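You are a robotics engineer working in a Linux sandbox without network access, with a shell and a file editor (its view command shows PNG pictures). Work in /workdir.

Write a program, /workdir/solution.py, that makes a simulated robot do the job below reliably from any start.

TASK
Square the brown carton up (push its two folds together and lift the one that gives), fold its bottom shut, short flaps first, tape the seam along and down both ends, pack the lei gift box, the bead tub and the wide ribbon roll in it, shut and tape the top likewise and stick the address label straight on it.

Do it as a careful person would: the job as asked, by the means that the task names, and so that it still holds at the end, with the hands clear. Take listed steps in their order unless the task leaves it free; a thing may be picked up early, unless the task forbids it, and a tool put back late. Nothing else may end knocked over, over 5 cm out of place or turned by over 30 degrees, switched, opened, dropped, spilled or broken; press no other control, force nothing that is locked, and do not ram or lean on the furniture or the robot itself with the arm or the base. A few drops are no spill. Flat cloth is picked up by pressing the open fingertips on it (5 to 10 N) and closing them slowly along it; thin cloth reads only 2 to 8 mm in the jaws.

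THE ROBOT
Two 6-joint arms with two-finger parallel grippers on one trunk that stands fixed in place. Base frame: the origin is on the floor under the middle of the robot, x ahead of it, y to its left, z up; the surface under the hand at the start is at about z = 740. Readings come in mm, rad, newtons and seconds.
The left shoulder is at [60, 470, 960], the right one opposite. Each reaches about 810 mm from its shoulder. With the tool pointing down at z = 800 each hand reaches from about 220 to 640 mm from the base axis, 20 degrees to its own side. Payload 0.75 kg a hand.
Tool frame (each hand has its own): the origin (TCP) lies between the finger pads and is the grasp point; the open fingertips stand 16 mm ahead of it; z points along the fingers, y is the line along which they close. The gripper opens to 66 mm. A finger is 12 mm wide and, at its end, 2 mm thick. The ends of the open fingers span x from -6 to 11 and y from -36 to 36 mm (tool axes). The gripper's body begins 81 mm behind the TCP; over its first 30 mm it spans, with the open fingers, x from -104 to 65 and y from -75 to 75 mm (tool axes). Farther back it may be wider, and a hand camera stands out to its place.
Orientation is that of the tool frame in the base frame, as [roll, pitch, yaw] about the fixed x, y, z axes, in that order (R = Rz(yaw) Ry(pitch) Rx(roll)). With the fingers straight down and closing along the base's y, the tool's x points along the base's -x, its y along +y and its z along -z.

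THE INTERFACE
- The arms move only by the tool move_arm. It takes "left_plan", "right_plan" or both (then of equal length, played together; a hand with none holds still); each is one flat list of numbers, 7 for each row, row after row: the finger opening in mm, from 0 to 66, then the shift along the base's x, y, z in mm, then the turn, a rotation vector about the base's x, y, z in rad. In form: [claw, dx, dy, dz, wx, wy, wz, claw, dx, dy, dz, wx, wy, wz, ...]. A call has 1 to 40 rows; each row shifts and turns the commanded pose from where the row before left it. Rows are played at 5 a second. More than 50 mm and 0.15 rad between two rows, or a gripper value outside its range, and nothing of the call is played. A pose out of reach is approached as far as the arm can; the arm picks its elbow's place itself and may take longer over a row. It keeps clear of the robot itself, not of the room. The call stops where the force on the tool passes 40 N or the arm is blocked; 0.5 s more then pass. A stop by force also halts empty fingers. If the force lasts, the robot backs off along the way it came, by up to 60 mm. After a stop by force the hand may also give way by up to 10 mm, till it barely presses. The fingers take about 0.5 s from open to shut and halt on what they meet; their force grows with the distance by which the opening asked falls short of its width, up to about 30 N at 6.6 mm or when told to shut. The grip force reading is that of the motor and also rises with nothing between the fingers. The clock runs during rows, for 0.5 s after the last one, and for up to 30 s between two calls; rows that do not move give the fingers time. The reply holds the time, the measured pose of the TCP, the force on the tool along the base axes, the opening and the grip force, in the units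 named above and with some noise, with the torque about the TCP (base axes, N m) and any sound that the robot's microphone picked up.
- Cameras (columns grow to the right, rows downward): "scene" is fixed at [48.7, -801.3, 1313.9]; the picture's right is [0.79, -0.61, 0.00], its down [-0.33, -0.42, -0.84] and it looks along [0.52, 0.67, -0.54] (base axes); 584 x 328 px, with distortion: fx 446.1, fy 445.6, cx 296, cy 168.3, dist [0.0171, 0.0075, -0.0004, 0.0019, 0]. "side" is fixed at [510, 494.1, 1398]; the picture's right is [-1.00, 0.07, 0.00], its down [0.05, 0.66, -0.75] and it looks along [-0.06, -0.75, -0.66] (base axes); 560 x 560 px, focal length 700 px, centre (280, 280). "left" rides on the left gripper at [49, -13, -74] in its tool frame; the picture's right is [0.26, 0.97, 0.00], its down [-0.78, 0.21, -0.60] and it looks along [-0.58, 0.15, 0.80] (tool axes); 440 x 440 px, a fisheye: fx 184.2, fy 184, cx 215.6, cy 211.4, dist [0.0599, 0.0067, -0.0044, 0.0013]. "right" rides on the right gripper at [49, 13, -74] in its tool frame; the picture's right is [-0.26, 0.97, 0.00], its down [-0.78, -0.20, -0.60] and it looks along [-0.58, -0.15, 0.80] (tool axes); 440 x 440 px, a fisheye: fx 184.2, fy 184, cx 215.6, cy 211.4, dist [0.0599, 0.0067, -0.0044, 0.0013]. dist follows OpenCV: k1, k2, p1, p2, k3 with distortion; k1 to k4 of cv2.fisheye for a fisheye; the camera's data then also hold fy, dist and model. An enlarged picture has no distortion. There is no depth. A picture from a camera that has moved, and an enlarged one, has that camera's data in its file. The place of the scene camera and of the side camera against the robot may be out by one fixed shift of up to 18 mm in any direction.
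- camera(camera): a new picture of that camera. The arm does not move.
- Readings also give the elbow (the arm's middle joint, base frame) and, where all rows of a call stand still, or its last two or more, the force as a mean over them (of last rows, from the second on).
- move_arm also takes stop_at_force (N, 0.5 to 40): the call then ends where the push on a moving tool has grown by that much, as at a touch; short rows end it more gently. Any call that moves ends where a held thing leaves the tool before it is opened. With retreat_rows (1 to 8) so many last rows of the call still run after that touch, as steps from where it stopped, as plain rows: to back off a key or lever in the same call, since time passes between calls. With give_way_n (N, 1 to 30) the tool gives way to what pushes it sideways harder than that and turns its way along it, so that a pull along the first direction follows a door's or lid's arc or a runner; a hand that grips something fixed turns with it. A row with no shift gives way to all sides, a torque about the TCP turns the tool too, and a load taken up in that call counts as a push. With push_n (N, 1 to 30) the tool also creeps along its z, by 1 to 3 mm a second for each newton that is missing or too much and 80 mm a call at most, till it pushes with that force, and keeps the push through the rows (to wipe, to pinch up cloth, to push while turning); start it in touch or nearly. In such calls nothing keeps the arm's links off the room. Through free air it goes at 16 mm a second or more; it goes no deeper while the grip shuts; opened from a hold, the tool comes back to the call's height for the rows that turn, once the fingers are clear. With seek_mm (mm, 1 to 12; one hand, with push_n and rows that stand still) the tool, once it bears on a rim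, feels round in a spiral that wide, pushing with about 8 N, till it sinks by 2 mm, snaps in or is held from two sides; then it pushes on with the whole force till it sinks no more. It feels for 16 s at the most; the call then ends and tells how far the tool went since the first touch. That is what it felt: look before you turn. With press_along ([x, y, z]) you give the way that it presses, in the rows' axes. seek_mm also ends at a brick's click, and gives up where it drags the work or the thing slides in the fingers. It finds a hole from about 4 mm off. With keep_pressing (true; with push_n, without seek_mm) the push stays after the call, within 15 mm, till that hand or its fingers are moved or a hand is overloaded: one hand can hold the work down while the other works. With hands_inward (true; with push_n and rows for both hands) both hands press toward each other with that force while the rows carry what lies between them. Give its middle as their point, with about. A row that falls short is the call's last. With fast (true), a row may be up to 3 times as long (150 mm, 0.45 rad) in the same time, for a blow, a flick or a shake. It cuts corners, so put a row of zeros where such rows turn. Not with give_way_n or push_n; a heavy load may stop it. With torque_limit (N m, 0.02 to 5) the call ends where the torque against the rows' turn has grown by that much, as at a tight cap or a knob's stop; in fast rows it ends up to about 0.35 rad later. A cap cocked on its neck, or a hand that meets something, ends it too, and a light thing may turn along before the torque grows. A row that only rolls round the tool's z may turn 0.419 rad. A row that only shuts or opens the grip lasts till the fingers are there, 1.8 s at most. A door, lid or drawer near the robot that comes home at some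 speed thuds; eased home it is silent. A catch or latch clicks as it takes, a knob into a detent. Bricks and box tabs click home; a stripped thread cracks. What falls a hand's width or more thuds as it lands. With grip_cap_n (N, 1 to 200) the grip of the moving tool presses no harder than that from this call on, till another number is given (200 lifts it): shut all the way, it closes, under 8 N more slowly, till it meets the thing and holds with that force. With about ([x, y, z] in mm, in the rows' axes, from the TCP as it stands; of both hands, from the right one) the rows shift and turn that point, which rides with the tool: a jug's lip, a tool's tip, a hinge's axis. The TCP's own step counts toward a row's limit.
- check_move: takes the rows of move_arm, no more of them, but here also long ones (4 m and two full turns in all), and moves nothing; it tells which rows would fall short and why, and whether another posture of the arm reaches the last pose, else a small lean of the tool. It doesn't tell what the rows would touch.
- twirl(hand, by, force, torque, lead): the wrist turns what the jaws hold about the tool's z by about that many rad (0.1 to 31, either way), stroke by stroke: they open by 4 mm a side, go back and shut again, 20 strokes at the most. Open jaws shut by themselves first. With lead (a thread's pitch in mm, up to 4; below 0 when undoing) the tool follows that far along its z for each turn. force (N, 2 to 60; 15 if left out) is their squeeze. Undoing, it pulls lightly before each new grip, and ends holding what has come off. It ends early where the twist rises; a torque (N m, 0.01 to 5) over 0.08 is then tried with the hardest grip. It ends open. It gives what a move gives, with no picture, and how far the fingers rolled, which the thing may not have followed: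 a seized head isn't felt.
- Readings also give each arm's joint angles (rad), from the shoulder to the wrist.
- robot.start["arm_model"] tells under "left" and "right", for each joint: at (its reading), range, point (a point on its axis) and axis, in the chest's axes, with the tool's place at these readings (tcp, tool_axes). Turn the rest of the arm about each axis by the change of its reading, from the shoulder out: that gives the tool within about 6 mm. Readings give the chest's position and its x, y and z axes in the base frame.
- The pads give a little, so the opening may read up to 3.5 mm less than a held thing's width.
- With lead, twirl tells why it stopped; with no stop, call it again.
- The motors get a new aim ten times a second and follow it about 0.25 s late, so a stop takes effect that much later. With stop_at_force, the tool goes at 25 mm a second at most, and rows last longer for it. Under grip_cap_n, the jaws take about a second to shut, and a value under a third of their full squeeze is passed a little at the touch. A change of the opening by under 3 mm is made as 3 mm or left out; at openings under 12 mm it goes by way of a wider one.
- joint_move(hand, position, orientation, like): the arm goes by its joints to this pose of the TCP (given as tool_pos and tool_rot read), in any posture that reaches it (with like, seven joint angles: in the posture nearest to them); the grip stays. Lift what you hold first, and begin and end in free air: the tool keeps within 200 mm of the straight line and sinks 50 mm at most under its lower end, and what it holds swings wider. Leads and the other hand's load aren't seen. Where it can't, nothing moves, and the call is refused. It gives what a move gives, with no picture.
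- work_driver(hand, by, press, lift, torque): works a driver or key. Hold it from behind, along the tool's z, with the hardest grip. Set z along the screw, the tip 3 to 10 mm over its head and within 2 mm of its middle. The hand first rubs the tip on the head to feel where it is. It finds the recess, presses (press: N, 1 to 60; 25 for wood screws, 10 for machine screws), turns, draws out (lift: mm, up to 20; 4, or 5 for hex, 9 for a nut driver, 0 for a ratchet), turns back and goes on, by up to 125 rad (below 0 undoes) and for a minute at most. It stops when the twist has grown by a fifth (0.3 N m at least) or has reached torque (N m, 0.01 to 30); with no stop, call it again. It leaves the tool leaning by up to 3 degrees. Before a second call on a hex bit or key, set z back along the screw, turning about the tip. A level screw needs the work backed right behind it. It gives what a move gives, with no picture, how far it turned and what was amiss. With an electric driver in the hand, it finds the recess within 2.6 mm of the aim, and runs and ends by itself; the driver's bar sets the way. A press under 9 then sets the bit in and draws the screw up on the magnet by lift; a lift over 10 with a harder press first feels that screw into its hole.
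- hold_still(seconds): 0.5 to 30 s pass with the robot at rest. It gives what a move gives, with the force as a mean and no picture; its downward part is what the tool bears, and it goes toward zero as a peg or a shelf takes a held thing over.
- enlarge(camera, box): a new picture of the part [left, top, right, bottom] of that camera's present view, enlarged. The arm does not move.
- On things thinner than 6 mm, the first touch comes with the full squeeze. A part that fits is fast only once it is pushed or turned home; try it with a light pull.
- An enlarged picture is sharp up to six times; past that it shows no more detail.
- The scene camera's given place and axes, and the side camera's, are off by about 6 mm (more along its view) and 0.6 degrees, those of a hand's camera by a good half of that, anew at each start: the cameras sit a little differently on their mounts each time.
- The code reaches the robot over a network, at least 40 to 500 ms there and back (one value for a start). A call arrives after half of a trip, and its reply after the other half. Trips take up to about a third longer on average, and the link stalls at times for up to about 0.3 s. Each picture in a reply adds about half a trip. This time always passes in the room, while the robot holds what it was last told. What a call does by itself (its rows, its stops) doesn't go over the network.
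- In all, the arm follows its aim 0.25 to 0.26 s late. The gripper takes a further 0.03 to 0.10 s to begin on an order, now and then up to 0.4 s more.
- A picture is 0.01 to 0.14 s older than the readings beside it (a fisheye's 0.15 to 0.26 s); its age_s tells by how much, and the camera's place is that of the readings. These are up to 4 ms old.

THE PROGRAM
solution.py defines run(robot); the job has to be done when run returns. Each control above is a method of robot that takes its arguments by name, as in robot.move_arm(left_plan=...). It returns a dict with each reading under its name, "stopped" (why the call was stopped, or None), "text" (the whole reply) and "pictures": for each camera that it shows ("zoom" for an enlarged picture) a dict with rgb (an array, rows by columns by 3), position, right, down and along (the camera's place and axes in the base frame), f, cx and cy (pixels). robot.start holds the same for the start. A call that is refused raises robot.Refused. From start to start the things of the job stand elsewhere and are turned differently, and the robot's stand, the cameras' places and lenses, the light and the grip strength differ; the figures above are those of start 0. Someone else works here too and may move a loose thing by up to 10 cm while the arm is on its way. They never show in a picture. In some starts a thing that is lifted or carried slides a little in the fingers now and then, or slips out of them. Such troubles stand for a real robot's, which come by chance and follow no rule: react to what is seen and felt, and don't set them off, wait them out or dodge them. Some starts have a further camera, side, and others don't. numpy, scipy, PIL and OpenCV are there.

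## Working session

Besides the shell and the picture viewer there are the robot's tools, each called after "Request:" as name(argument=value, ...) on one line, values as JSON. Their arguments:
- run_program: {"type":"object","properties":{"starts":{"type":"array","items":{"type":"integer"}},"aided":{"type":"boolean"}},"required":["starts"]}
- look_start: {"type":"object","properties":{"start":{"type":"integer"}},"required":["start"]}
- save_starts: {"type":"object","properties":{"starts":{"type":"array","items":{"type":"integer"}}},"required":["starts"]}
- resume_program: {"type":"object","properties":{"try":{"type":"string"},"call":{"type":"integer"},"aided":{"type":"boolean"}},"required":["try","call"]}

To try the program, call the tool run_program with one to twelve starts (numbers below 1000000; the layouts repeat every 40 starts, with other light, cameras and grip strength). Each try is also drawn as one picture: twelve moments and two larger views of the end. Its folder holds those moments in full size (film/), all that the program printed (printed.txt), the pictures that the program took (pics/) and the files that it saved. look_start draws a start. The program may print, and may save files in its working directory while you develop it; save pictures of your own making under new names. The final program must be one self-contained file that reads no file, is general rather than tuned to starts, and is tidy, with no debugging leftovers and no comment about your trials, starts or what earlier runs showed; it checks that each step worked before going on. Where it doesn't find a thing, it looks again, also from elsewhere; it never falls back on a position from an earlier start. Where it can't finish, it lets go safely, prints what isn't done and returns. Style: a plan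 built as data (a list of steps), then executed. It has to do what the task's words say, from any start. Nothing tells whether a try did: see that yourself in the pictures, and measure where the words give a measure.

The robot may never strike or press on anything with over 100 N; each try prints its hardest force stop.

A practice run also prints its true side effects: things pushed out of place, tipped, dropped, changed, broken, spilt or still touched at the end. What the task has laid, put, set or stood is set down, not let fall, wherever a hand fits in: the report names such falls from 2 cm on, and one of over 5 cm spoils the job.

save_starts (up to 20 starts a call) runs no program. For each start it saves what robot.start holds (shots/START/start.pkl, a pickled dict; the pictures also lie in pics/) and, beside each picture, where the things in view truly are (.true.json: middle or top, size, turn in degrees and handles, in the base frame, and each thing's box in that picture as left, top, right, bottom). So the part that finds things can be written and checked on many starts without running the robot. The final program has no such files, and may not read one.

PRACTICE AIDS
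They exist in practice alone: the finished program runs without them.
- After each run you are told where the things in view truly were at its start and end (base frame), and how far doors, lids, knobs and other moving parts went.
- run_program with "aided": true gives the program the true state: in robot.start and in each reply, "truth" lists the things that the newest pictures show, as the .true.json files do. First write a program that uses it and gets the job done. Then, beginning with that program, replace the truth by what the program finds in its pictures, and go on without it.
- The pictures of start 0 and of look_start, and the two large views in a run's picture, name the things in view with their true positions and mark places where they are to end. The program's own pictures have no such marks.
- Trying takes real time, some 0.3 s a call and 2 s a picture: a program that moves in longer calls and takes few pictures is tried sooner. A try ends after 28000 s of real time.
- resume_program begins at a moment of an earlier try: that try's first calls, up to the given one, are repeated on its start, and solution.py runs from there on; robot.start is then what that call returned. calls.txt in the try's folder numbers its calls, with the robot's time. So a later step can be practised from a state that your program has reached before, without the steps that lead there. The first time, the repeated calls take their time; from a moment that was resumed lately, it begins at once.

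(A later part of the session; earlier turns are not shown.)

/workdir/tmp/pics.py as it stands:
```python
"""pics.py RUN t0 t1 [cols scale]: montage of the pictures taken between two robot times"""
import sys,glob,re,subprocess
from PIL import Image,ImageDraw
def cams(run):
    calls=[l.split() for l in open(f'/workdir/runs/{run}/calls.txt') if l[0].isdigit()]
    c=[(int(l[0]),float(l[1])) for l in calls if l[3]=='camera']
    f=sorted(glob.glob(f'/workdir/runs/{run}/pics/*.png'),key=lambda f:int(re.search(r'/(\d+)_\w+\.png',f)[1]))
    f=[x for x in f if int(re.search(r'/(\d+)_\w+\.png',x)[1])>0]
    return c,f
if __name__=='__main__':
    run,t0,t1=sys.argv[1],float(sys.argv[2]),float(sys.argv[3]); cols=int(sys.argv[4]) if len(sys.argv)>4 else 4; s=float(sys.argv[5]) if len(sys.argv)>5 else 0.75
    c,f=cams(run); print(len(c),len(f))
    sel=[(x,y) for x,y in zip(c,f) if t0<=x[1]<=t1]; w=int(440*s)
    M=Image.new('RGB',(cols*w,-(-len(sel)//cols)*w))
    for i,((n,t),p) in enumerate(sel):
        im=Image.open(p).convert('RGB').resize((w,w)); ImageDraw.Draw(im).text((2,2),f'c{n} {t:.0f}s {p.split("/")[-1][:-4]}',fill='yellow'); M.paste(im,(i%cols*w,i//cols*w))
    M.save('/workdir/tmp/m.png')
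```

View /workdir/tmp/v_130.png

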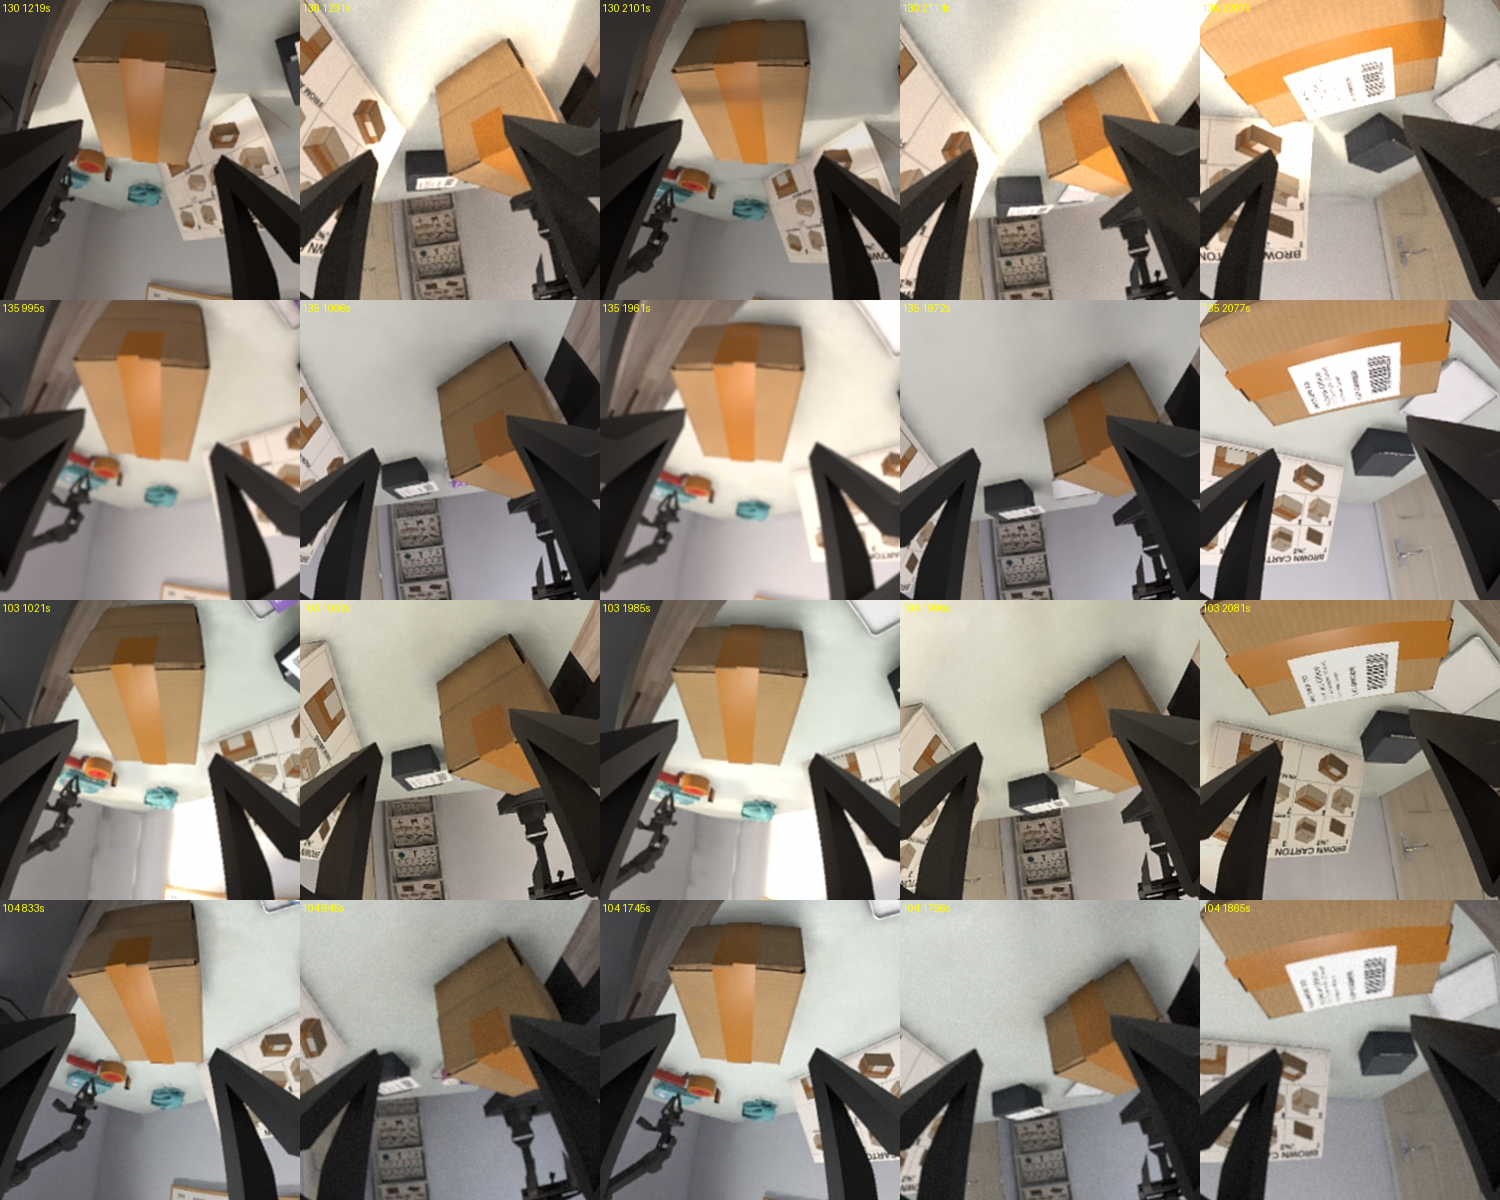

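View /workdir/tmp/v_105.png

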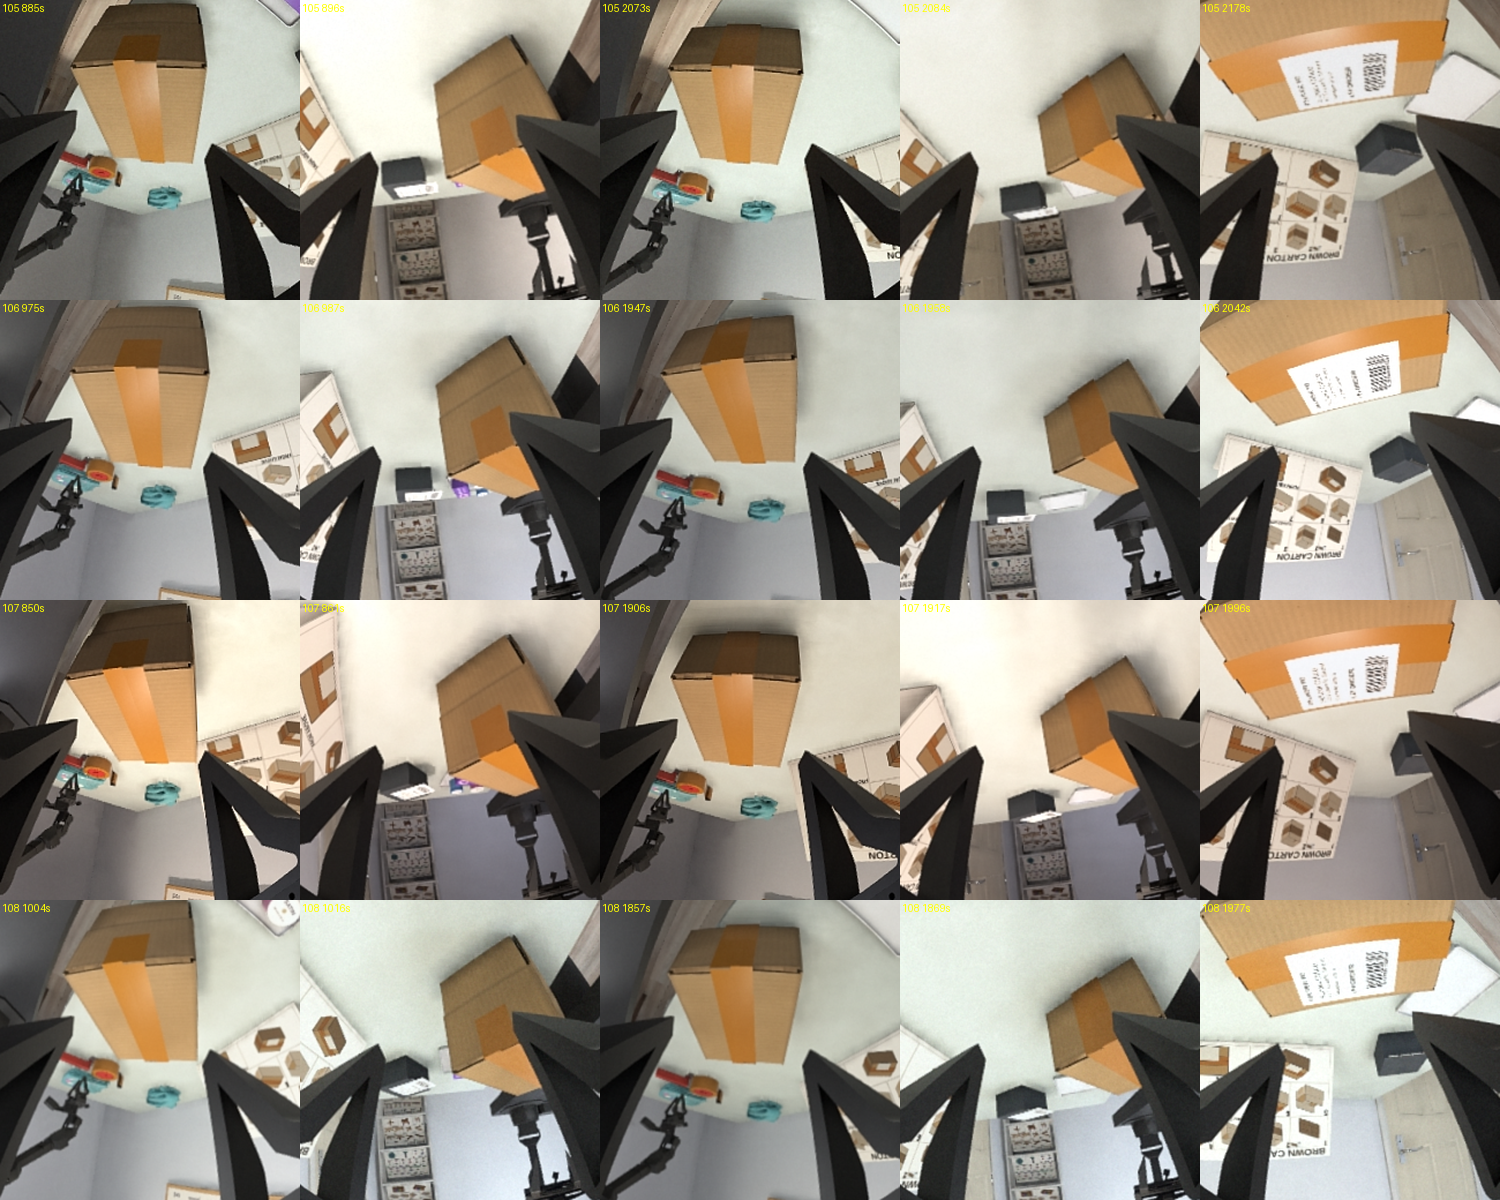

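View /workdir/tmp/v_109.png

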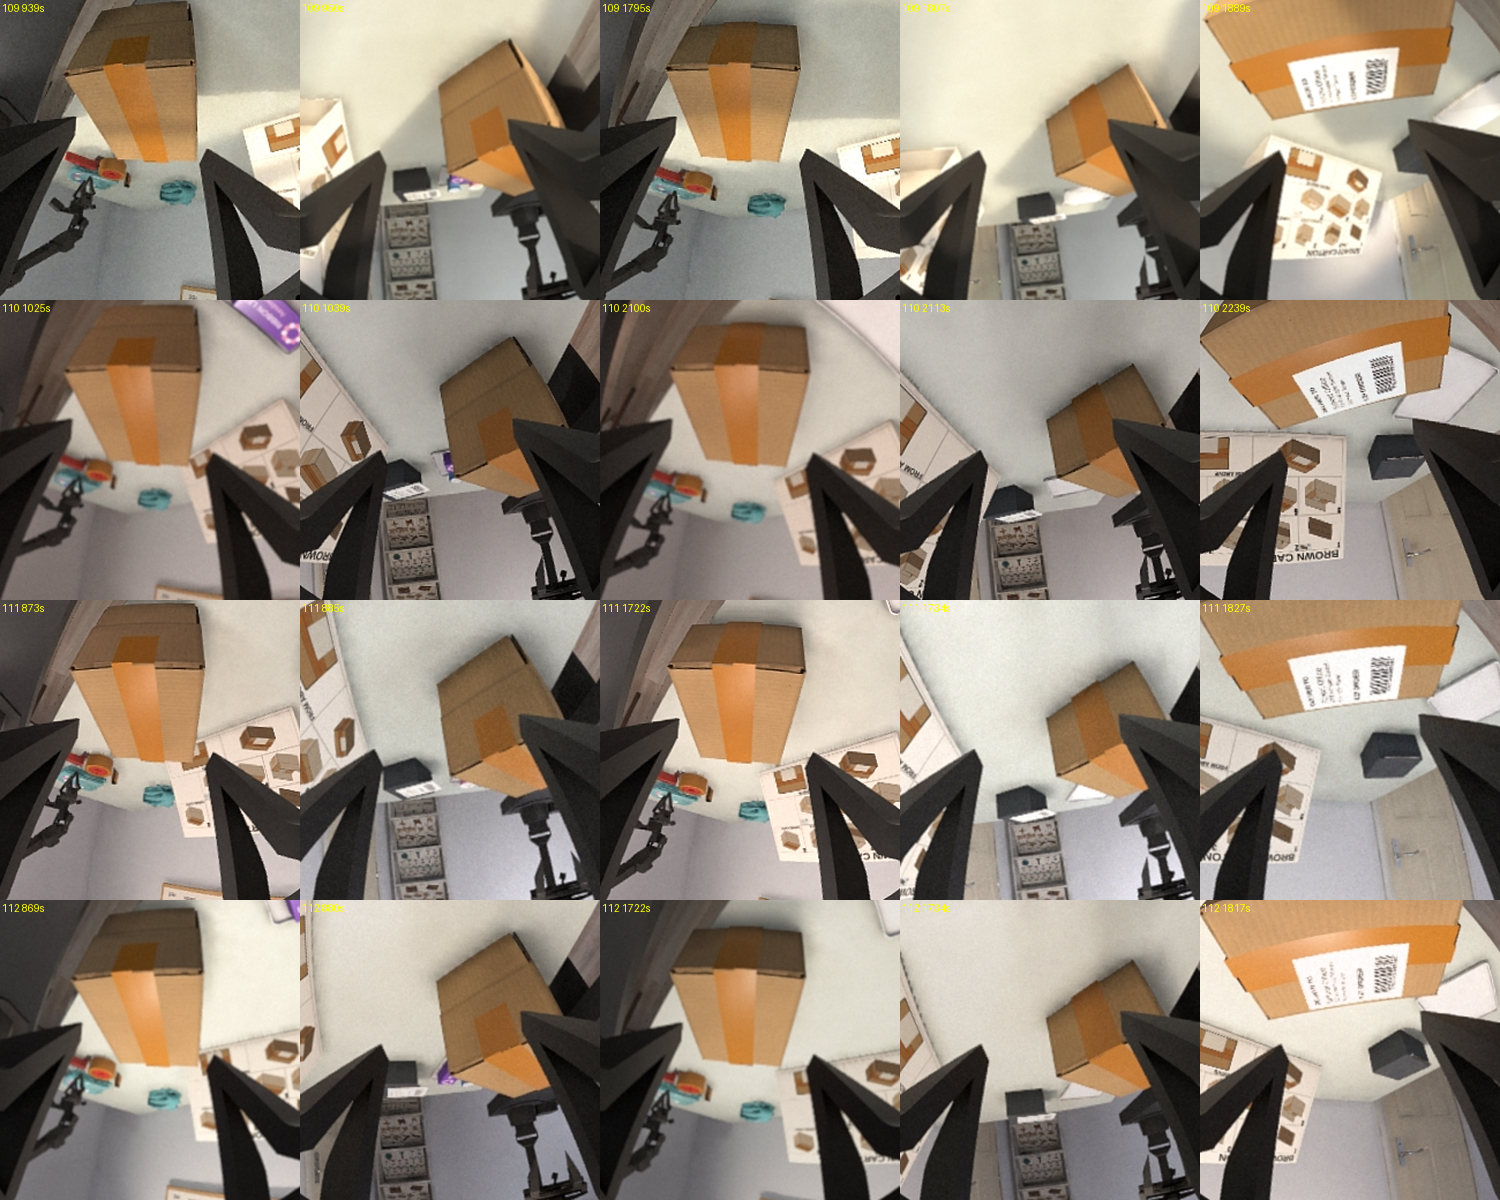

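```bash
cd /workdir; python3 tmp/pics.py 128_start135 1480 1620 5 0.6; grep -n "def corner" -A8 src/f_job.py; sed -n '/def prise_plan/,/def stand_on_end/p' src/f_job.py | head -150
```

```text
230 230
82:def corner(carton):
83-    """A lying carton's near left corner on the table, with x along its near edge and z up."""
84-    return carton.wall(0) @ Frame((-WALLS[0][0] / 2, -CARD / 2, WALLS[0][1] / 2 + FLAP), rot_x(-90))
85-
86-
87-def standing(carton, x, y, yaw, turn=0):
88-    """A carton set down elsewhere, turned about its length."""
89-    return carton.set_down(Frame((x, y, 0), rot_z(yaw - carton.pose.yaw) @ carton.pose.R @ rot_x(turn)))
90-
```

View /workdir/tmp/m.png

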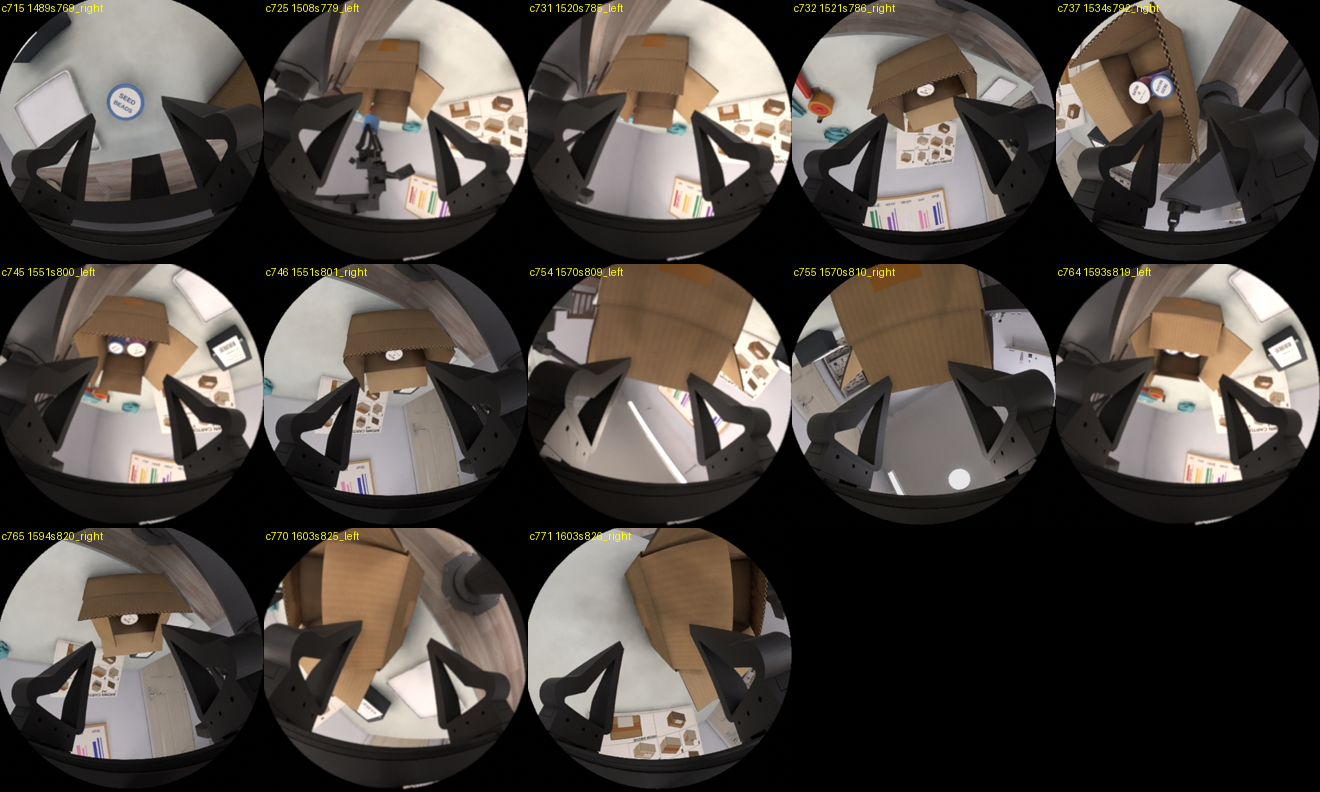

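```bash
cd /workdir && n=$(grep -n "def lift_plan" src/f_job.py | cut -d: -f1); sed -n "$((n-8)),$((n+102))p" src/f_job.py; python3 tmp/pics.py 128_start103 270 500 5 0.6
```

```text
                    for across, up in ((-28, 200), (-26, 90), (-18, height + 3), (12, height), (12, 3), (15, 3))]
            return aims + [replace(aims[4], carton=carton.opened(angle)) for angle in range(30, 131, 20)]

        height = 11 + 3 * min(self.room.failures, 2)
        options = grid((110, 95, 80, 65), range(50, 91, 10), (44, 48, 52), range(-30, 51, 10))
        *way_in, on = self.room.choose("left", path, options, abs(options[3]) / 60 - options[0] / 30, [], flips=[1])[:5]
        return way_in + [replace(on, push=-PIN_MOMENT / self.room.chosen[0] * UP)]

    def lift_plan(self, carton):
        """How the right hand's lower finger gets under the wall that rises."""
        def lift(across, heading, tilt, roll, angle, reach, up=0, push=(-2, 0, 0)):
            at = points(217, across, 4 + up) + rot_y(-angle) @ (reach, 0, -3)
            lower_tip = points(0, -np.sign(roll) * 25, TIP[2])
            return Aim(frame @ placed(lower_tip, at, lean(heading, tilt, roll)), 50, frame.way(push))

        options = grid(22 if carton.angle < 9 else (22, 34, 46), range(160, 221, 10), (53, 56), (90, -90))
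        frame, stages = corner(carton), ((0, 180), (45, 140), (90, 133), (130, 133))
        self.room.choose("right", lambda *option: [lift(*option, *stage) for stage in stages],
                         options, abs(options.T - (22, 180, 56, 90)) @ (0.25, 0.015, 0.1, 0.002), [], ("carton",), [1])
        return partial(lift, *self.room.chosen)

    def squaring_plan(self, carton):
        self.keep_free(carton.opened(130), 0, 99)
        inside = self.eyes.on_table(corner(carton)((356, 389), 22, 0))
        self.room.allow(max(inside.min(), -inside.max()) - 12, "right hand")
        for plan in (self.pin_plan, self.lift_plan):
            plan(carton)
        self.inside_plan(carton.opened(GAPING))

    def prise(self):
        """Pin the carton's lower layer, and lift its right fold till the creases give."""
        arms, carton = self.arms, self.carton
        (pin, force, hold), lift = self.pin_plan(carton), self.lift_plan(carton)
        nail = lambda: corner(carton).inverse()(arms["left"].pose(NAIL))
        self.approach(left=pin(-13, 55), right=moved(hold, 55 * UP))
        arms.move(left=pin(-13, 12), right=moved(hold, 9 * UP), speed=80)
        arms.move(left=pin(-13, 0, down=3), right=hold, speed=20)
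        table, rise = nail()[2], 5
        level = arms["right"].pose.p[2] - hold.pose.p[2] - 2
        for _ in range(5):
            arms.move(left=pin(-13, table + rise), speed=20)
            arms.settle("left", within=1)
            arms.move(left=pin(5, table + rise, 1.5), speed=15)
            arms.move(left=pin(nail()[1], table, 1.5, 4), speed=15)
            _, across, up = nail()
            note("pin", table, level, rise, across, up - table)
            if 1.2 < up - table < 5 and across < 9:
                break
            rise += 2 if up - table <= 1.2 else -2
            arms.move(left=pin(across - 5, up + 4), speed=20)
        else:
            raise Trouble("the fingertips find no hold on the carton's lower layer")
        arms.move(left=Aim(push=corner(carton).way(0, 1, -force)), right=moved(hold, 60 * UP))
        level -= 4 * (self.eyes.on_table(corner(carton)(356, 22, 0)) < 0)
        self.room.travel(right=lift(0, 172, 50, 0 * UP))
        arms.move(right=lift(0, 172, level + 9, 0 * UP), speed=60)
        arms.move(right=[lift(0, 170, level, (-1.5, 0, -1.5)), lift(0, 142, level, (-1.5, 0, -0.5))], speed=15)
        arms.move(right=[lift(angle, 138, level) for angle in range(5, 66, 5)], speed=30, wait=30)
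        note("see")
        arms.move(right=[lift(angle, 140, level, 0 * UP) for angle in range(60, 9, -10)], speed=60)
        self.let_go(left=pin(-30, 50), right=lift(10, 185, 25, 0 * UP))
        self.room.carton = carton.opened(GAPING)

    def overbend(self):
        """Hold the lower wall down from inside, and push the folds so far past square that they spring back to it."""
        arms, carton = self.arms, self.carton
        left, lift, first = self.inside_plan(carton), self.lift_plan(carton), max(carton.angle - 9, 2)
        self.approach(left=left[1], right=lift(first, 185, 15, 0 * UP))
        arms.move(left=left[2:4], right=lift(first, 175, 0, 0 * UP), speed=50)
        arms.move(left=left[-1], speed=20)
        note("inside", corner(carton).inverse()(arms["left"].pose(TIP)))
        if corner(carton).inverse()(arms["left"].pose(TIP))[1] < 6:
            raise Trouble("the fingertips have not got into the carton")
        arms.move(right=[lift(angle, 133) for angle in np.linspace(first, 130, 16)], speed=55)
        note("see")
        arms.rest(12)
        arms.move(right=[lift(angle, 133, 0, 0 * UP) for angle in range(120, 49, -10)] + [lift(50, 185, 0, 0 * UP)],
                  speed=70)
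        self.let_go(left=left[2])
        arms.move(left=[moved(aim, 0, 25) for aim in left[1::-1]], speed=100)
        note("see")
        self.room.carton = carton.opened(85)

    def square(self):
        self.eyes.find_carton()
        if self.carton.angle < 9:
            places = range(380, 521, 5), range(-360, -119, 10)
            self.bring(grid(*places, self.carton.pose.yaw), lambda carton: self.room.allow(
                710 - length(corner(carton)(28, 35, 0) - SHOULDER["left"]), "left arm"))
            self.bring(grid(*places, range(-118, -81, 4)), self.squaring_plan)
            self.prise()
            self.eyes.find_carton()
        if 9 <= self.carton.angle < 70:
            self.overbend()
            self.eyes.find_carton()
        if self.carton.angle < 70:
            raise Trouble("the carton has not opened")

    # ------------------------------------------------------------ turning the carton

    def carry_plan(self, start, x, y, yaw, rough=False):
        grip, goal, stages = 56, vec(x, y, start.pose.yaw + wrap(yaw - start.pose.yaw), quarter(start)), [start]
        for stage in np.linspace((*start.pose.p[:2], start.pose.yaw, 0), goal, 3 if rough else 9):
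            carton = standing(replace(start, angle=90), *stage)
            stages.append(replace(carton, pose=carton.pose.shifted(22 * UP)))
        stages.append(carton)
        for carton in stages[:1:-1]:
            self.keep_free(carton, *() if carton is stages[-1] else (5, 99))

        def path(hand, across, along, roll, tip):
            def on(carton, off=0, force=0):
236 236
```

View /workdir/tmp/m.png

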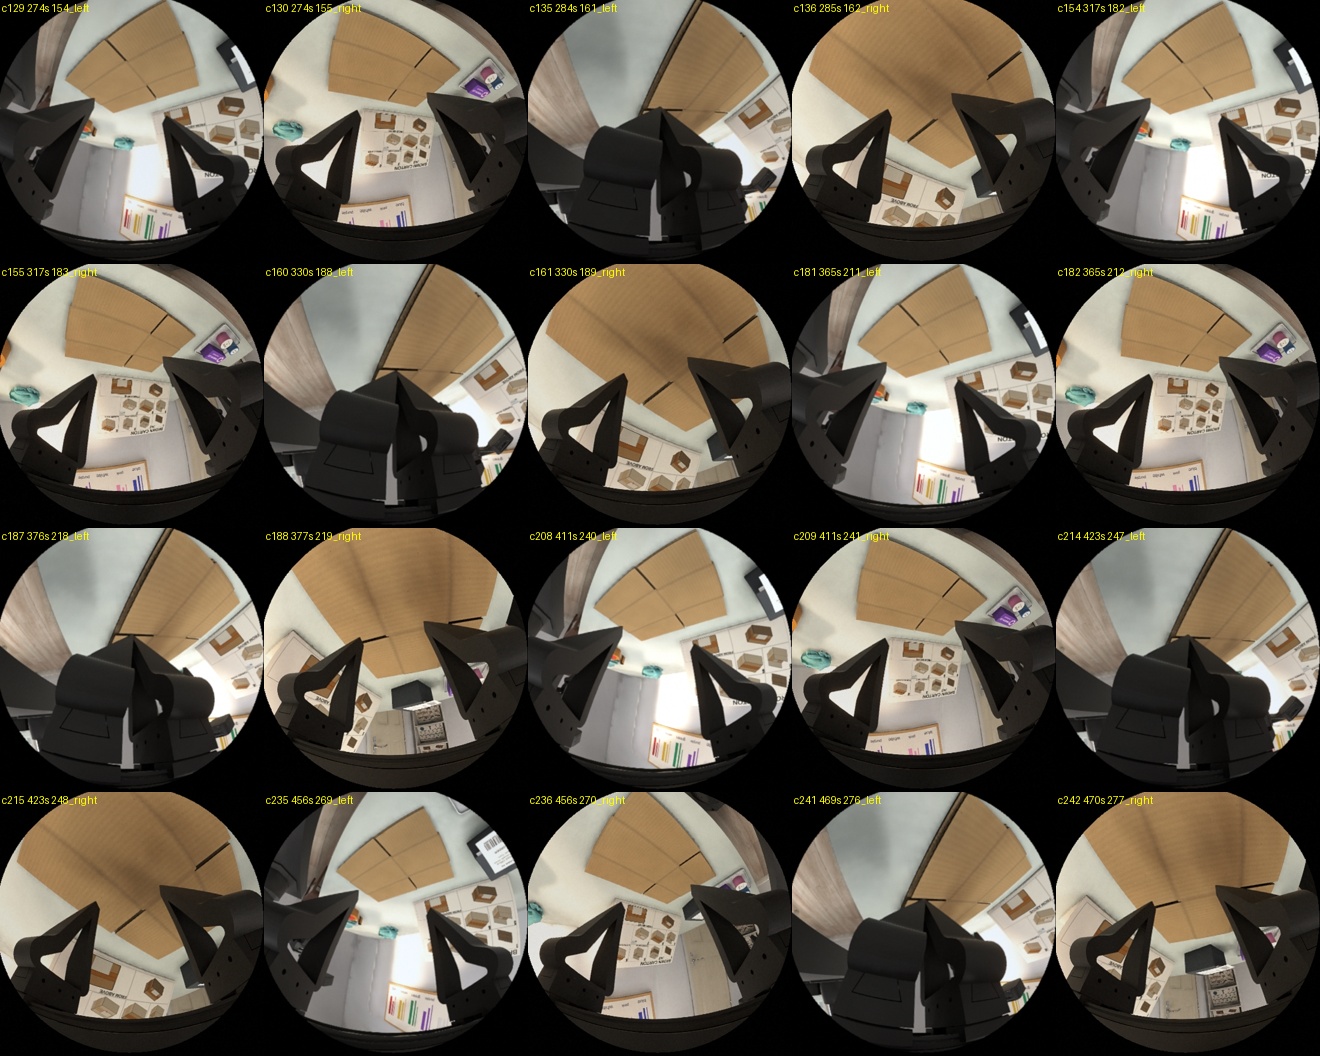

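```bash
cd /workdir && sed -n '136,150p;161,177p;242,262p' runs/128_start103/calls.txt | cut -c1-120 | tr '\n' ';'; echo; sed -n 8,44p runs/127_start99/log.txt | cut -c1-330; sed -n '/def pin_plan/,/def inside_plan/p' src/f_job.py; sed -n '/    def move(self/,/    def settle/p' src/b_arm.py
```

```text
136 284.6 s camera;137 286.1 s move_arm;138 287.2 s move_arm;139 288.2 s move_arm;140 289.9 s move_arm;141 290.9 s move_arm;142 292.0 s move_arm;143 297.4 s move_arm;144 298.8 s move_arm;145 301.7 s move_arm;146 302.6 s move_arm;147 304.2 s hold_still;148 306.6 s move_arm;149 307.3 s joint_move;150 309.7 s move_arm;161 329.5 s camera;162 331.1 s move_arm;163 332.2 s move_arm;164 333.2 s move_arm;165 333.9 s move_arm;166 334.7 s move_arm;167 336.4 s move_arm;168 337.6 s move_arm;169 338.7 s move_arm;170 344.1 s move_arm;171 345.7 s move_arm;172 349.1 s move_arm;173 350.1 s move_arm;174 351.7 s hold_still;175 354.2 s move_arm;176 355.0 s joint_move;177 357.3 s move_arm;242 469.5 s camera;243 471.1 s move_arm;244 472.3 s move_arm;245 473.2 s move_arm;246 474.0 s move_arm;247 474.7 s move_arm;248 476.5 s move_arm;249 477.4 s move_arm;250 478.6 s move_arm;251 483.6 s move_arm;252 484.9 s move_arm;253 488.3 s move_arm;254 496.9 s move_arm;255 500.9 s move_arm;256 503.7 s move_arm;257 506.5 s move_arm;258 510.5 s move_arm;259 511.6 s hold_still;260 511.6 s camera;261 511.7 s camera;262 516.5 s move_arm;
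98   bead tub (346,170) (0) q0.74 err(3,1,0,0,0)
98   ribbon roll (327,89) (0) q0.63 err(5,-1,0,0,0)
98 == 1 make room beside the carton t217 02:26
102   gun (436,-506) (4) q0.90 err(9,0,0,0,0)
105    width 21.7
110   gun (432,-680) (1) q0.93 err(10,0,0,0,0)
110 == 2 square the carton up t258 02:27
114   see_ (423,-230,-106) a3 (0,0,0,0) q0.99 err(6,-1,0,0) a(2) B(0,0,0,0) T(0,0,0,0)
114    spot bring (423,-230,-106,0) s0.0 0s
114    spot bring (440,-210,-106,1) s2.8 13s
120   see_ (423,-231,-106) a3 (0,0,0,0) q0.99 err(6,-2,0,0) a(2) B(0,0,0,0) T(0,?,0,0)
127   see_ (443,-210,-106) a3 (0,0,0,0) q0.99 err(6,0,0,0) a(2) B(0,0,0,0) T(0,?,0,0)
127    spot bring (443,-210,-106,0) s2.3 2s
133   see_ (444,-210,-106) a3 (0,0,0,0) q0.99 err(6,0,0,0) a(2) B(0,0,0,0) T(0,?,0,0)
140    pin 4.0 3.7 5 2.3 3.4
144 STOP stopped in row 14 (right hand): the force on the tool passed its limit at 40 N (the readings are from after th
145 TROUBLE a move ended early: stopped in row 14 (right hand): the force on the tool passed its limit at 40 N (the readings are from after the stop); the commanded pose is now the measured one ['square:463', 'prise:429', 'move:18', 'move:217', 'play:226', 'after_stop:248'] 
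155   see_ (444,-209,-107) a3 (0,0,0,0) q0.99 err(6,0,0,0) a(2) B(0,0,0,0) T(0,0,?,0)
155    spot bring (444,-209,-107,0) s0.0 0s
155    spot bring (444,-209,-107,0) s2.4 3s
161   see_ (444,-209,-107) a3 (0,0,0,0) q0.99 err(7,0,0,0) a(2) B(0,?,0,0) T(0,0,0,0)
168    pin 4.4 3.4 5 2.1 2.9
172 STOP stopped in row 14 (right hand): the force on the tool passed its limit at 40 N (the readings are from after th
173 TROUBLE a move ended early: stopped in row 14 (right hand): the force on the tool passed its limit at 40 N (the readings are from after the stop); the commanded pose is now the measured one ['square:463', 'prise:429', 'move:18', 'move:217', 'play:226', 'after_stop:248'] 
183   see_ (445,-208,-107) a2 (0,0,0,0) q0.99 err(6,0,0,0) a(2) B(0,0,0,-1) T(0,0,?,0)
183    spot bring (445,-208,-107,0) s0.0 0s
183    spot bring (445,-208,-107,0) s2.6 3s
189   see_ (446,-208,-107) a2 (0,0,0,0) q0.99 err(7,0,0,0) a(2) B(0,?,0,-1) T(0,0,0,0)
196    pin 4.4 3.6 5 1.4 2.6
208   see_ (460,-202,-108) a22 (0,0,0,0) q0.98 err(8,-1,0,-1) a(20) B(0,4,-3,1) T(0,0,?,0)
208    tight inside_plan left (110,80,52,30) 1 (71,17,5,1)
214   see_ (463,-201,-107) a22 (0,0,0,0) q0.96 err(10,1,0,0) a(20) B(0,4,-3,1) T(0,0,?,?)
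216    inside (111,12,12)
225   see_ (483,-146,-108) a83 (0,0,0,0) q0.97 err(8,1,0,0) a(83) B(0,6,-1,1) T(0,0,?,0)
225 == 3 stand it bottom up t524 02:32
225    spot bring (420,-200,-90,1) s1.9 2s
232   see_ (485,-141,-108) a83 (0,0,0,0) q0.94 err(10,6,0,0) a(83) B(0,6,-1,1) T(0,0,1,?)
    def pin_plan(self, carton):
        """How the left hand pins the lowest flap, which stands out a little from the one on it,
        and how the right holds the flat carton till then."""
        def pin(along, slant, across, up, forward=0, down=0):
            pose = placed(NAIL, points(along, across, up), aimed(points(slant, 0.48, -1), (0, 1, 0)))
            return Aim(frame @ pose, 0, frame.way(0, forward, -down), carton)

        def on_top(heading, tilt):
            return [Aim(frame @ touching(vec(200, 160, 11), lean(heading, tilt), -UP), 60, -10 * UP, carton)]

        room, frame, options = self.room, corner(carton), grid((95, 80, 65), (0.25, 0.4, 0.55, 0.68))
        room.allow(self.eyes.on_table(frame(80, -13, 0)) - 14, "left hand")
        left = room.choose("left", lambda *o: [pin(*o, 5, 4), pin(*o, -13, 4)], options, options[1] - options[0] / 50,
                           [], flips=[1])
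        along, slant = room.chosen
        hold, = room.choose("right", on_top, grid((150, 180), (0, 15)), 0, left, flips=[1])
        return partial(pin, along, slant), PIN_MOMENT / along, hold

    def inside_plan(self, carton):
    def move(self, speed=150, turn=35, wait=0, **paths):
        """Play left= and right= aims leg by leg, at so many mm and degrees a second."""
        paths = {h: list(p) if isinstance(p, list) else [p] for h, p in paths.items() if p}
        rows = {hand: [] for hand in paths}
        for leg in range(max(map(len, paths.values()))):
            legs, count = {}, 1
            for hand, path in paths.items():
                old = self[hand].aim
                new = path[leg] if leg < len(path) else old
                new = Aim(new) if isinstance(new, Frame) else new
                new = replace(new, pose=new.pose or old.pose, grip=old.grip if new.grip is None else new.grip)
                angle = np.degrees(length(rotvec(new.pose.R @ old.pose.R.T)))
                seconds = max(length(new.pose.p - old.pose.p) / speed, angle / turn, length(new.push - old.push) / 20)
                legs[hand], count = (old, self[hand].q, new), max(count, int(np.ceil(5 * seconds - 0.05)))
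            for hand, (old, q, new) in legs.items():
                for part in np.arange(1, count + 1) / count:
                    rows[hand].append(self[hand].order(Aim(
                        old.pose.toward(new.pose, part), new.grip, old.push + part * (new.push - old.push),
                        flip=old.flip, q=None if new.q is None else q + part * (new.q - q))))
        for hand in rows:
            rows[hand] += rows[hand][-1:] * wait
        self.play(rows)

    def play(self, orders, **options):
        """Send orders as rows. They go on where a row has fallen only a little short."""
        while any(orders.values()):
            plans = {f"{hand}_plan": self[hand].rows(some[:40]) for hand, some in orders.items()}
            reply = self.read(self.robot.move_arm(**options, **plans))
            done, short = 40, {key.split()[0]: reply[key] for key in reply if "out of reach" in key}
            if reply["stopped"]:
                done = self.after_stop(reply["stopped"], orders)
            elif short:
                done = int(re.search(r"\d+", str(short))[0])
                missing = {hand: shortfall(short.get(hand, "")) for hand in orders}
                note("short", str(short)[:150])
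                for hand in orders:
                    self[hand].cut_short(done, missing[hand])
                if not 0 < max(missing.values()) < 35:
                    raise Trouble(f"a move ended early: {short}")
            orders = {hand: some[done:] for hand, some in orders.items()}

    def after_stop(self, why, orders):
        """The row to go on from, where a hand has only brushed past something or still has what it held."""
        for hand, arm in self.arm.items():
            arm.guess_command(0.9)
            if hand not in orders:
                self.robot.move_arm(**{f"{hand}_plan": arm.rows([arm.order(arm.aim)] * 2)})
        left = re.search(r"row (\d+) \((\w+) hand\): the held thing left", why)
        if left and not self[left[2]].has_lost_it():
            return min(int(left[1]), max(map(len, orders.values())) - 1)
        for hand, some in orders.items():
            self[hand].restart(some[0][0])
        raise Trouble("a move ended early: " + why)

    def swing(self, hand, aims):
        """Go a short way by the joints, as rows hardly can where the wrist is straight."""
        arm, before = self[hand], dict(vars(self[hand]))
        arm.command, arm.guessed = arm.order(aims[-1])[1], False
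        try:
            reply = self.robot.joint_move(hand=hand, position=arm.command.p.tolist(),
                                          orientation=Rotation.from_matrix(arm.command.R).as_euler("xyz").tolist(),
                                          like=np.insert(arm.motors * JOINT_SIGNS[hand], 2, 0).tolist())
        except self.robot.Refused:
            note("refused", hand)
            vars(arm).update(before)
            return self.move(**{hand: aims}, speed=120, turn=20)
        if self.read(reply)["stopped"]:
            arm.restart(arm.aim.grip)
            raise Trouble("a move ended early: " + reply["stopped"])

    def check_place(self, hand):
        """A tool in free air is sent to its aim once more if it stands well off it, or its command is in doubt."""
        arm = self[hand]
        if np.abs(arm.joints + arm.offset - arm.q).max() > 0.3:
            arm.rebase()
            raise Trouble(f"the {hand} arm has not come to its place")
        if arm.guessed or length(arm.pose.p - arm.aim.pose.p) > 28:
            note("astray", hand, arm.pose.p - arm.aim.pose.p, arm.guessed)
            self.swing(hand, [arm.aim])

    def withdraw(self, hand):
        """Ease a hand's push, open it unless it carries something, and draw it back and up within the arm's reach."""
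        arm = self[hand]
        arm.rebase()
        here = Aim(arm.pose, 0 if arm.width < 1.2 else min(arm.width + 25, 66))
        away = here.pose.shifted(30 * UP - here.pose.way(0, 0, 55))
        inward = unit(SHOULDER[hand] - away(0, 0, -HAND)) * max(40 - posture(hand, away)[1], 0)
        q = posture(hand, away.shifted(inward), arm.aim.flip)[0].clip(*(JOINT_RANGE + (0.1, -0.1)).T + arm.offset)
        self.move(**{hand: [here, here, Aim(chain(hand, q)[0], q=q)]}, speed=60)
        self.swing(hand, [arm.aim])

    def rest(self, seconds):
        self.read(self.robot.hold_still(seconds=seconds))

    def squeeze(self, hand, force=200):
        """Shut the fingers with no more than this force."""
        arm = self[hand]
        self.play({hand: [arm.order(replace(arm.aim, grip=0))] * 6}, grip_cap_n=force)
        return arm.width

    def settle(self, *hands, within=1.5, tries=2):
```

```bash
cd /workdir && grep -h "square the carton" runs/12[568]_start*/printed.txt /dev/null | cut -c1-150; echo; grep -l "square the carton" runs/12[568]_start*/printed.txt; echo; grep -H "prise" runs/12[0-47]_start*/log.txt | cut -c1-260 | head -30; ls runs/127_start99
```

```text
At 347 s, trying to square the carton up: the fingertips find no hold on the carton's lower layer
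At 353 s, trying to square the carton up: a move ended early: stopped in row 12 (right hand): the force on the tool passed its limit at 44 N (the read
At 409 s, trying to square the carton up: a move ended early: stopped in row 14 (right hand): the force on the tool passed its limit at 40 N (the read
At 313 s, trying to square the carton up: a move ended early: stopped in row 10 (right hand): the force on the tool passed its limit at 40 N (the read
At 483 s, trying to square the carton up: the right arm has no room
At 497 s, trying to square the carton up: the right arm has no room
At 511 s, trying to square the carton up: the right arm has no room
At 526 s, trying to square the carton up: the right arm has no room
At 541 s, trying to square the carton up: the right arm has no room
At 556 s, trying to square the carton up: the right arm has no room
At 571 s, trying to square the carton up: the right arm has no room
At 585 s, trying to square the carton up: the right arm has no room
Not done: square the carton up; stand it bottom up; fold the bottom's short flaps; fold the bottom's far long flap; fold the bottom's near long flap; 
At 355 s, trying to square the carton up: a move ended early: stopped in row 13 (right hand): the force on the tool passed its limit at 40 N (the read
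At 302 s, trying to square the carton up: a move ended early: stopped in row 12 (right hand): the force on the tool passed its limit at 40 N (the read
At 349 s, trying to square the carton up: a move ended early: stopped in row 14 (right hand): the force on the tool passed its limit at 44 N (the read
At 395 s, trying to square the carton up: a move ended early: stopped in row 12 (right hand): the force on the tool passed its limit at 40 N (the read
At 442 s, trying to square the carton up: a move ended early: stopped in row 11 (right hand): the force on the tool passed its limit at 41 N (the read
At 328 s, trying to square the carton up: a move ended early: stopped in row 11 (right hand): the force on the tool passed its limit at 40 N (the read
At 378 s, trying to square the carton up: a move ended early: stopped in row 14 (right hand): the force on the tool passed its limit at 40 N (the read
At 476 s, trying to square the carton up: a move ended early: stopped in row 16 (left hand): the force on the tool passed its limit at 45 N (the readi
At 508 s, trying to square the carton up: a move ended early: stopped in row 8 (right hand): the force on the tool passed its limit at 40 N (the readi

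runs/125_start100/printed.txt
runs/125_start82/printed.txt
runs/125_start89/printed.txt
runs/126_start90/printed.txt
runs/126_start92/printed.txt
runs/128_start103/printed.txt
runs/128_start108/printed.txt
runs/128_start130/printed.txt

runs/120_start6/log.txt:144 TROUBLE a move ended early: stopped in row 12 (right hand): the force on the tool passed its limit at 40 N (the readings are from after the stop); the commanded pose is now the measured one ['square:399', 'prise:368', 'move:195', 'p
runs/122_start17/log.txt:144 TROUBLE a move ended early: stopped in row 14 (right hand): the force on the tool passed its limit at 40 N (the readings are from after the stop); the commanded pose is now the measured one ['square:440', 'prise:409', 'move:208', '
runs/123_start31/log.txt:130 TROUBLE a move ended early: stopped in row 14 (right hand): the force on the tool passed its limit at 40 N (the readings are from after the stop); the commanded pose is now the measured one ['square:440', 'prise:409', 'move:212', '
runs/124_start37/log.txt:151 TROUBLE the fingertips find no hold on the carton's lower layer ['square:441', 'prise:405'] 
runs/124_start38/log.txt:146 TROUBLE a move ended early: stopped in row 11 (right hand): the force on the tool passed its limit at 44 N (the readings are from after the stop); the commanded pose is now the measured one ['square:441', 'prise:410', 'move:212', '
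runs/124_start38/log.txt:174 TROUBLE a move ended early: stopped in row 9 (right hand): the force on the tool passed its limit at 42 N (the readings are from after the stop); the commanded pose is now the measured one ['square:441', 'prise:410', 'move:212', 'p
runs/127_start99/log.txt:145 TROUBLE a move ended early: stopped in row 14 (right hand): the force on the tool passed its limit at 40 N (the readings are from after the stop); the commanded pose is now the measured one ['square:463', 'prise:429', 'move:18', 'm
runs/127_start99/log.txt:173 TROUBLE a move ended early: stopped in row 14 (right hand): the force on the tool passed its limit at 40 N (the readings are from after the stop); the commanded pose is now the measured one ['square:463', 'prise:429', 'move:18', 'm
calls.txt
ck_110.pkl
ck_225.pkl
ck_265.pkl
ck_301.pkl
ck_328.pkl
ck_350.pkl
ck_98.pkl
exp.pkl
f0098.jpg
f0098.pkl
f0102.jpg
f0102.pkl
f0110.jpg
f0110.pkl
f0114.jpg
f0114.pkl
f0120.jpg
f0120.pkl
f0127.jpg
f0127.pkl
f0133.jpg
f0133.pkl
f0155.jpg
f0155.pkl
f0161.jpg
f0161.pkl
f0183.jpg
f0183.pkl
f0189.jpg
f0189.pkl
f0208.jpg
f0208.pkl
f0214.jpg
f0214.pkl
f0225.jpg
f0225.pkl
f0232.jpg
f0232.pkl
f0244.jpg
f0244.pkl
f0254.jpg
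f0254.pkl
f0265.jpg
f0265.pkl
f0275.jpg
f0275.pkl
f0285.jpg
f0285.pkl
f0291.jpg
f0291.pkl
f0301.jpg
f0301.pkl
f0305.jpg
f0305.pkl
f0313.jpg
f0313.pkl
f0319.jpg
f0319.pkl
f0328.jpg
f0328.pkl
f0338.jpg
f0338.pkl
f0350.jpg
f0350.pkl
f0353.jpg
f0353.pkl
f0360.jpg
f0360.pkl
f0366.jpg
f0366.pkl
f0370.jpg
f0370.pkl
f0373.jpg
f0373.pkl
f0376.jpg
f0376.pkl
f0379.jpg
f0379.pkl
f0382.jpg
f0382.pkl
f0396.jpg
f0396.pkl
f0399.jpg
f0399.pkl
f0406.jpg
f0406.pkl
f0412.jpg
f0412.pkl
f0416.jpg
f0416.pkl
f0419.jpg
f0419.pkl
f0422.jpg
f0422.pkl
f0425.jpg
f0425.pkl
f0428.jpg
f0428.pkl
f0442.jpg
f0442.pkl
f0445.jpg
f0445.pkl
f0452.jpg
f0452.pkl
f0458.jpg
f0458.pkl
f0462.jpg
f0462.pkl
f0465.jpg
f0465.pkl
f0468.jpg
f0468.pkl
f0471.jpg
f0471.pkl
f0474.jpg
f0474.pkl
f0488.jpg
f0488.pkl
f0491.jpg
f0491.pkl
f0498.jpg
f0498.pkl
f0504.jpg
f0504.pkl
f0508.jpg
f0508.pkl
f0511.jpg
f0511.pkl
f0514.jpg
f0514.pkl
f0517.jpg
f0517.pkl
f0520.jpg
f0520.pkl
f0523.jpg
f0523.pkl
f0526.jpg
f0526.pkl
f0529.jpg
f0529.pkl
f0532.jpg
f0532.pkl
f0535.jpg
f0535.pkl
f0538.jpg
f0538.pkl
f0541.jpg
f0541.pkl
f0544.jpg
f0544.pkl
f0550.jpg
f0550.pkl
f0554.jpg
f0554.pkl
f0557.jpg
f0557.pkl
f0560.jpg
f0560.pkl
f0563.jpg
f0563.pkl
f0566.jpg
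f0566.pkl
f0572.jpg
f0572.pkl
f0576.jpg
f0576.pkl
f0579.jpg
f0579.pkl
f0582.jpg
f0582.pkl
f0597.jpg
f0597.pkl
f0601.jpg
f0601.pkl
film
film.png
log.txt
p0146.png
p0174.png
pics
printed.txt
solution.py
track.pkl
```

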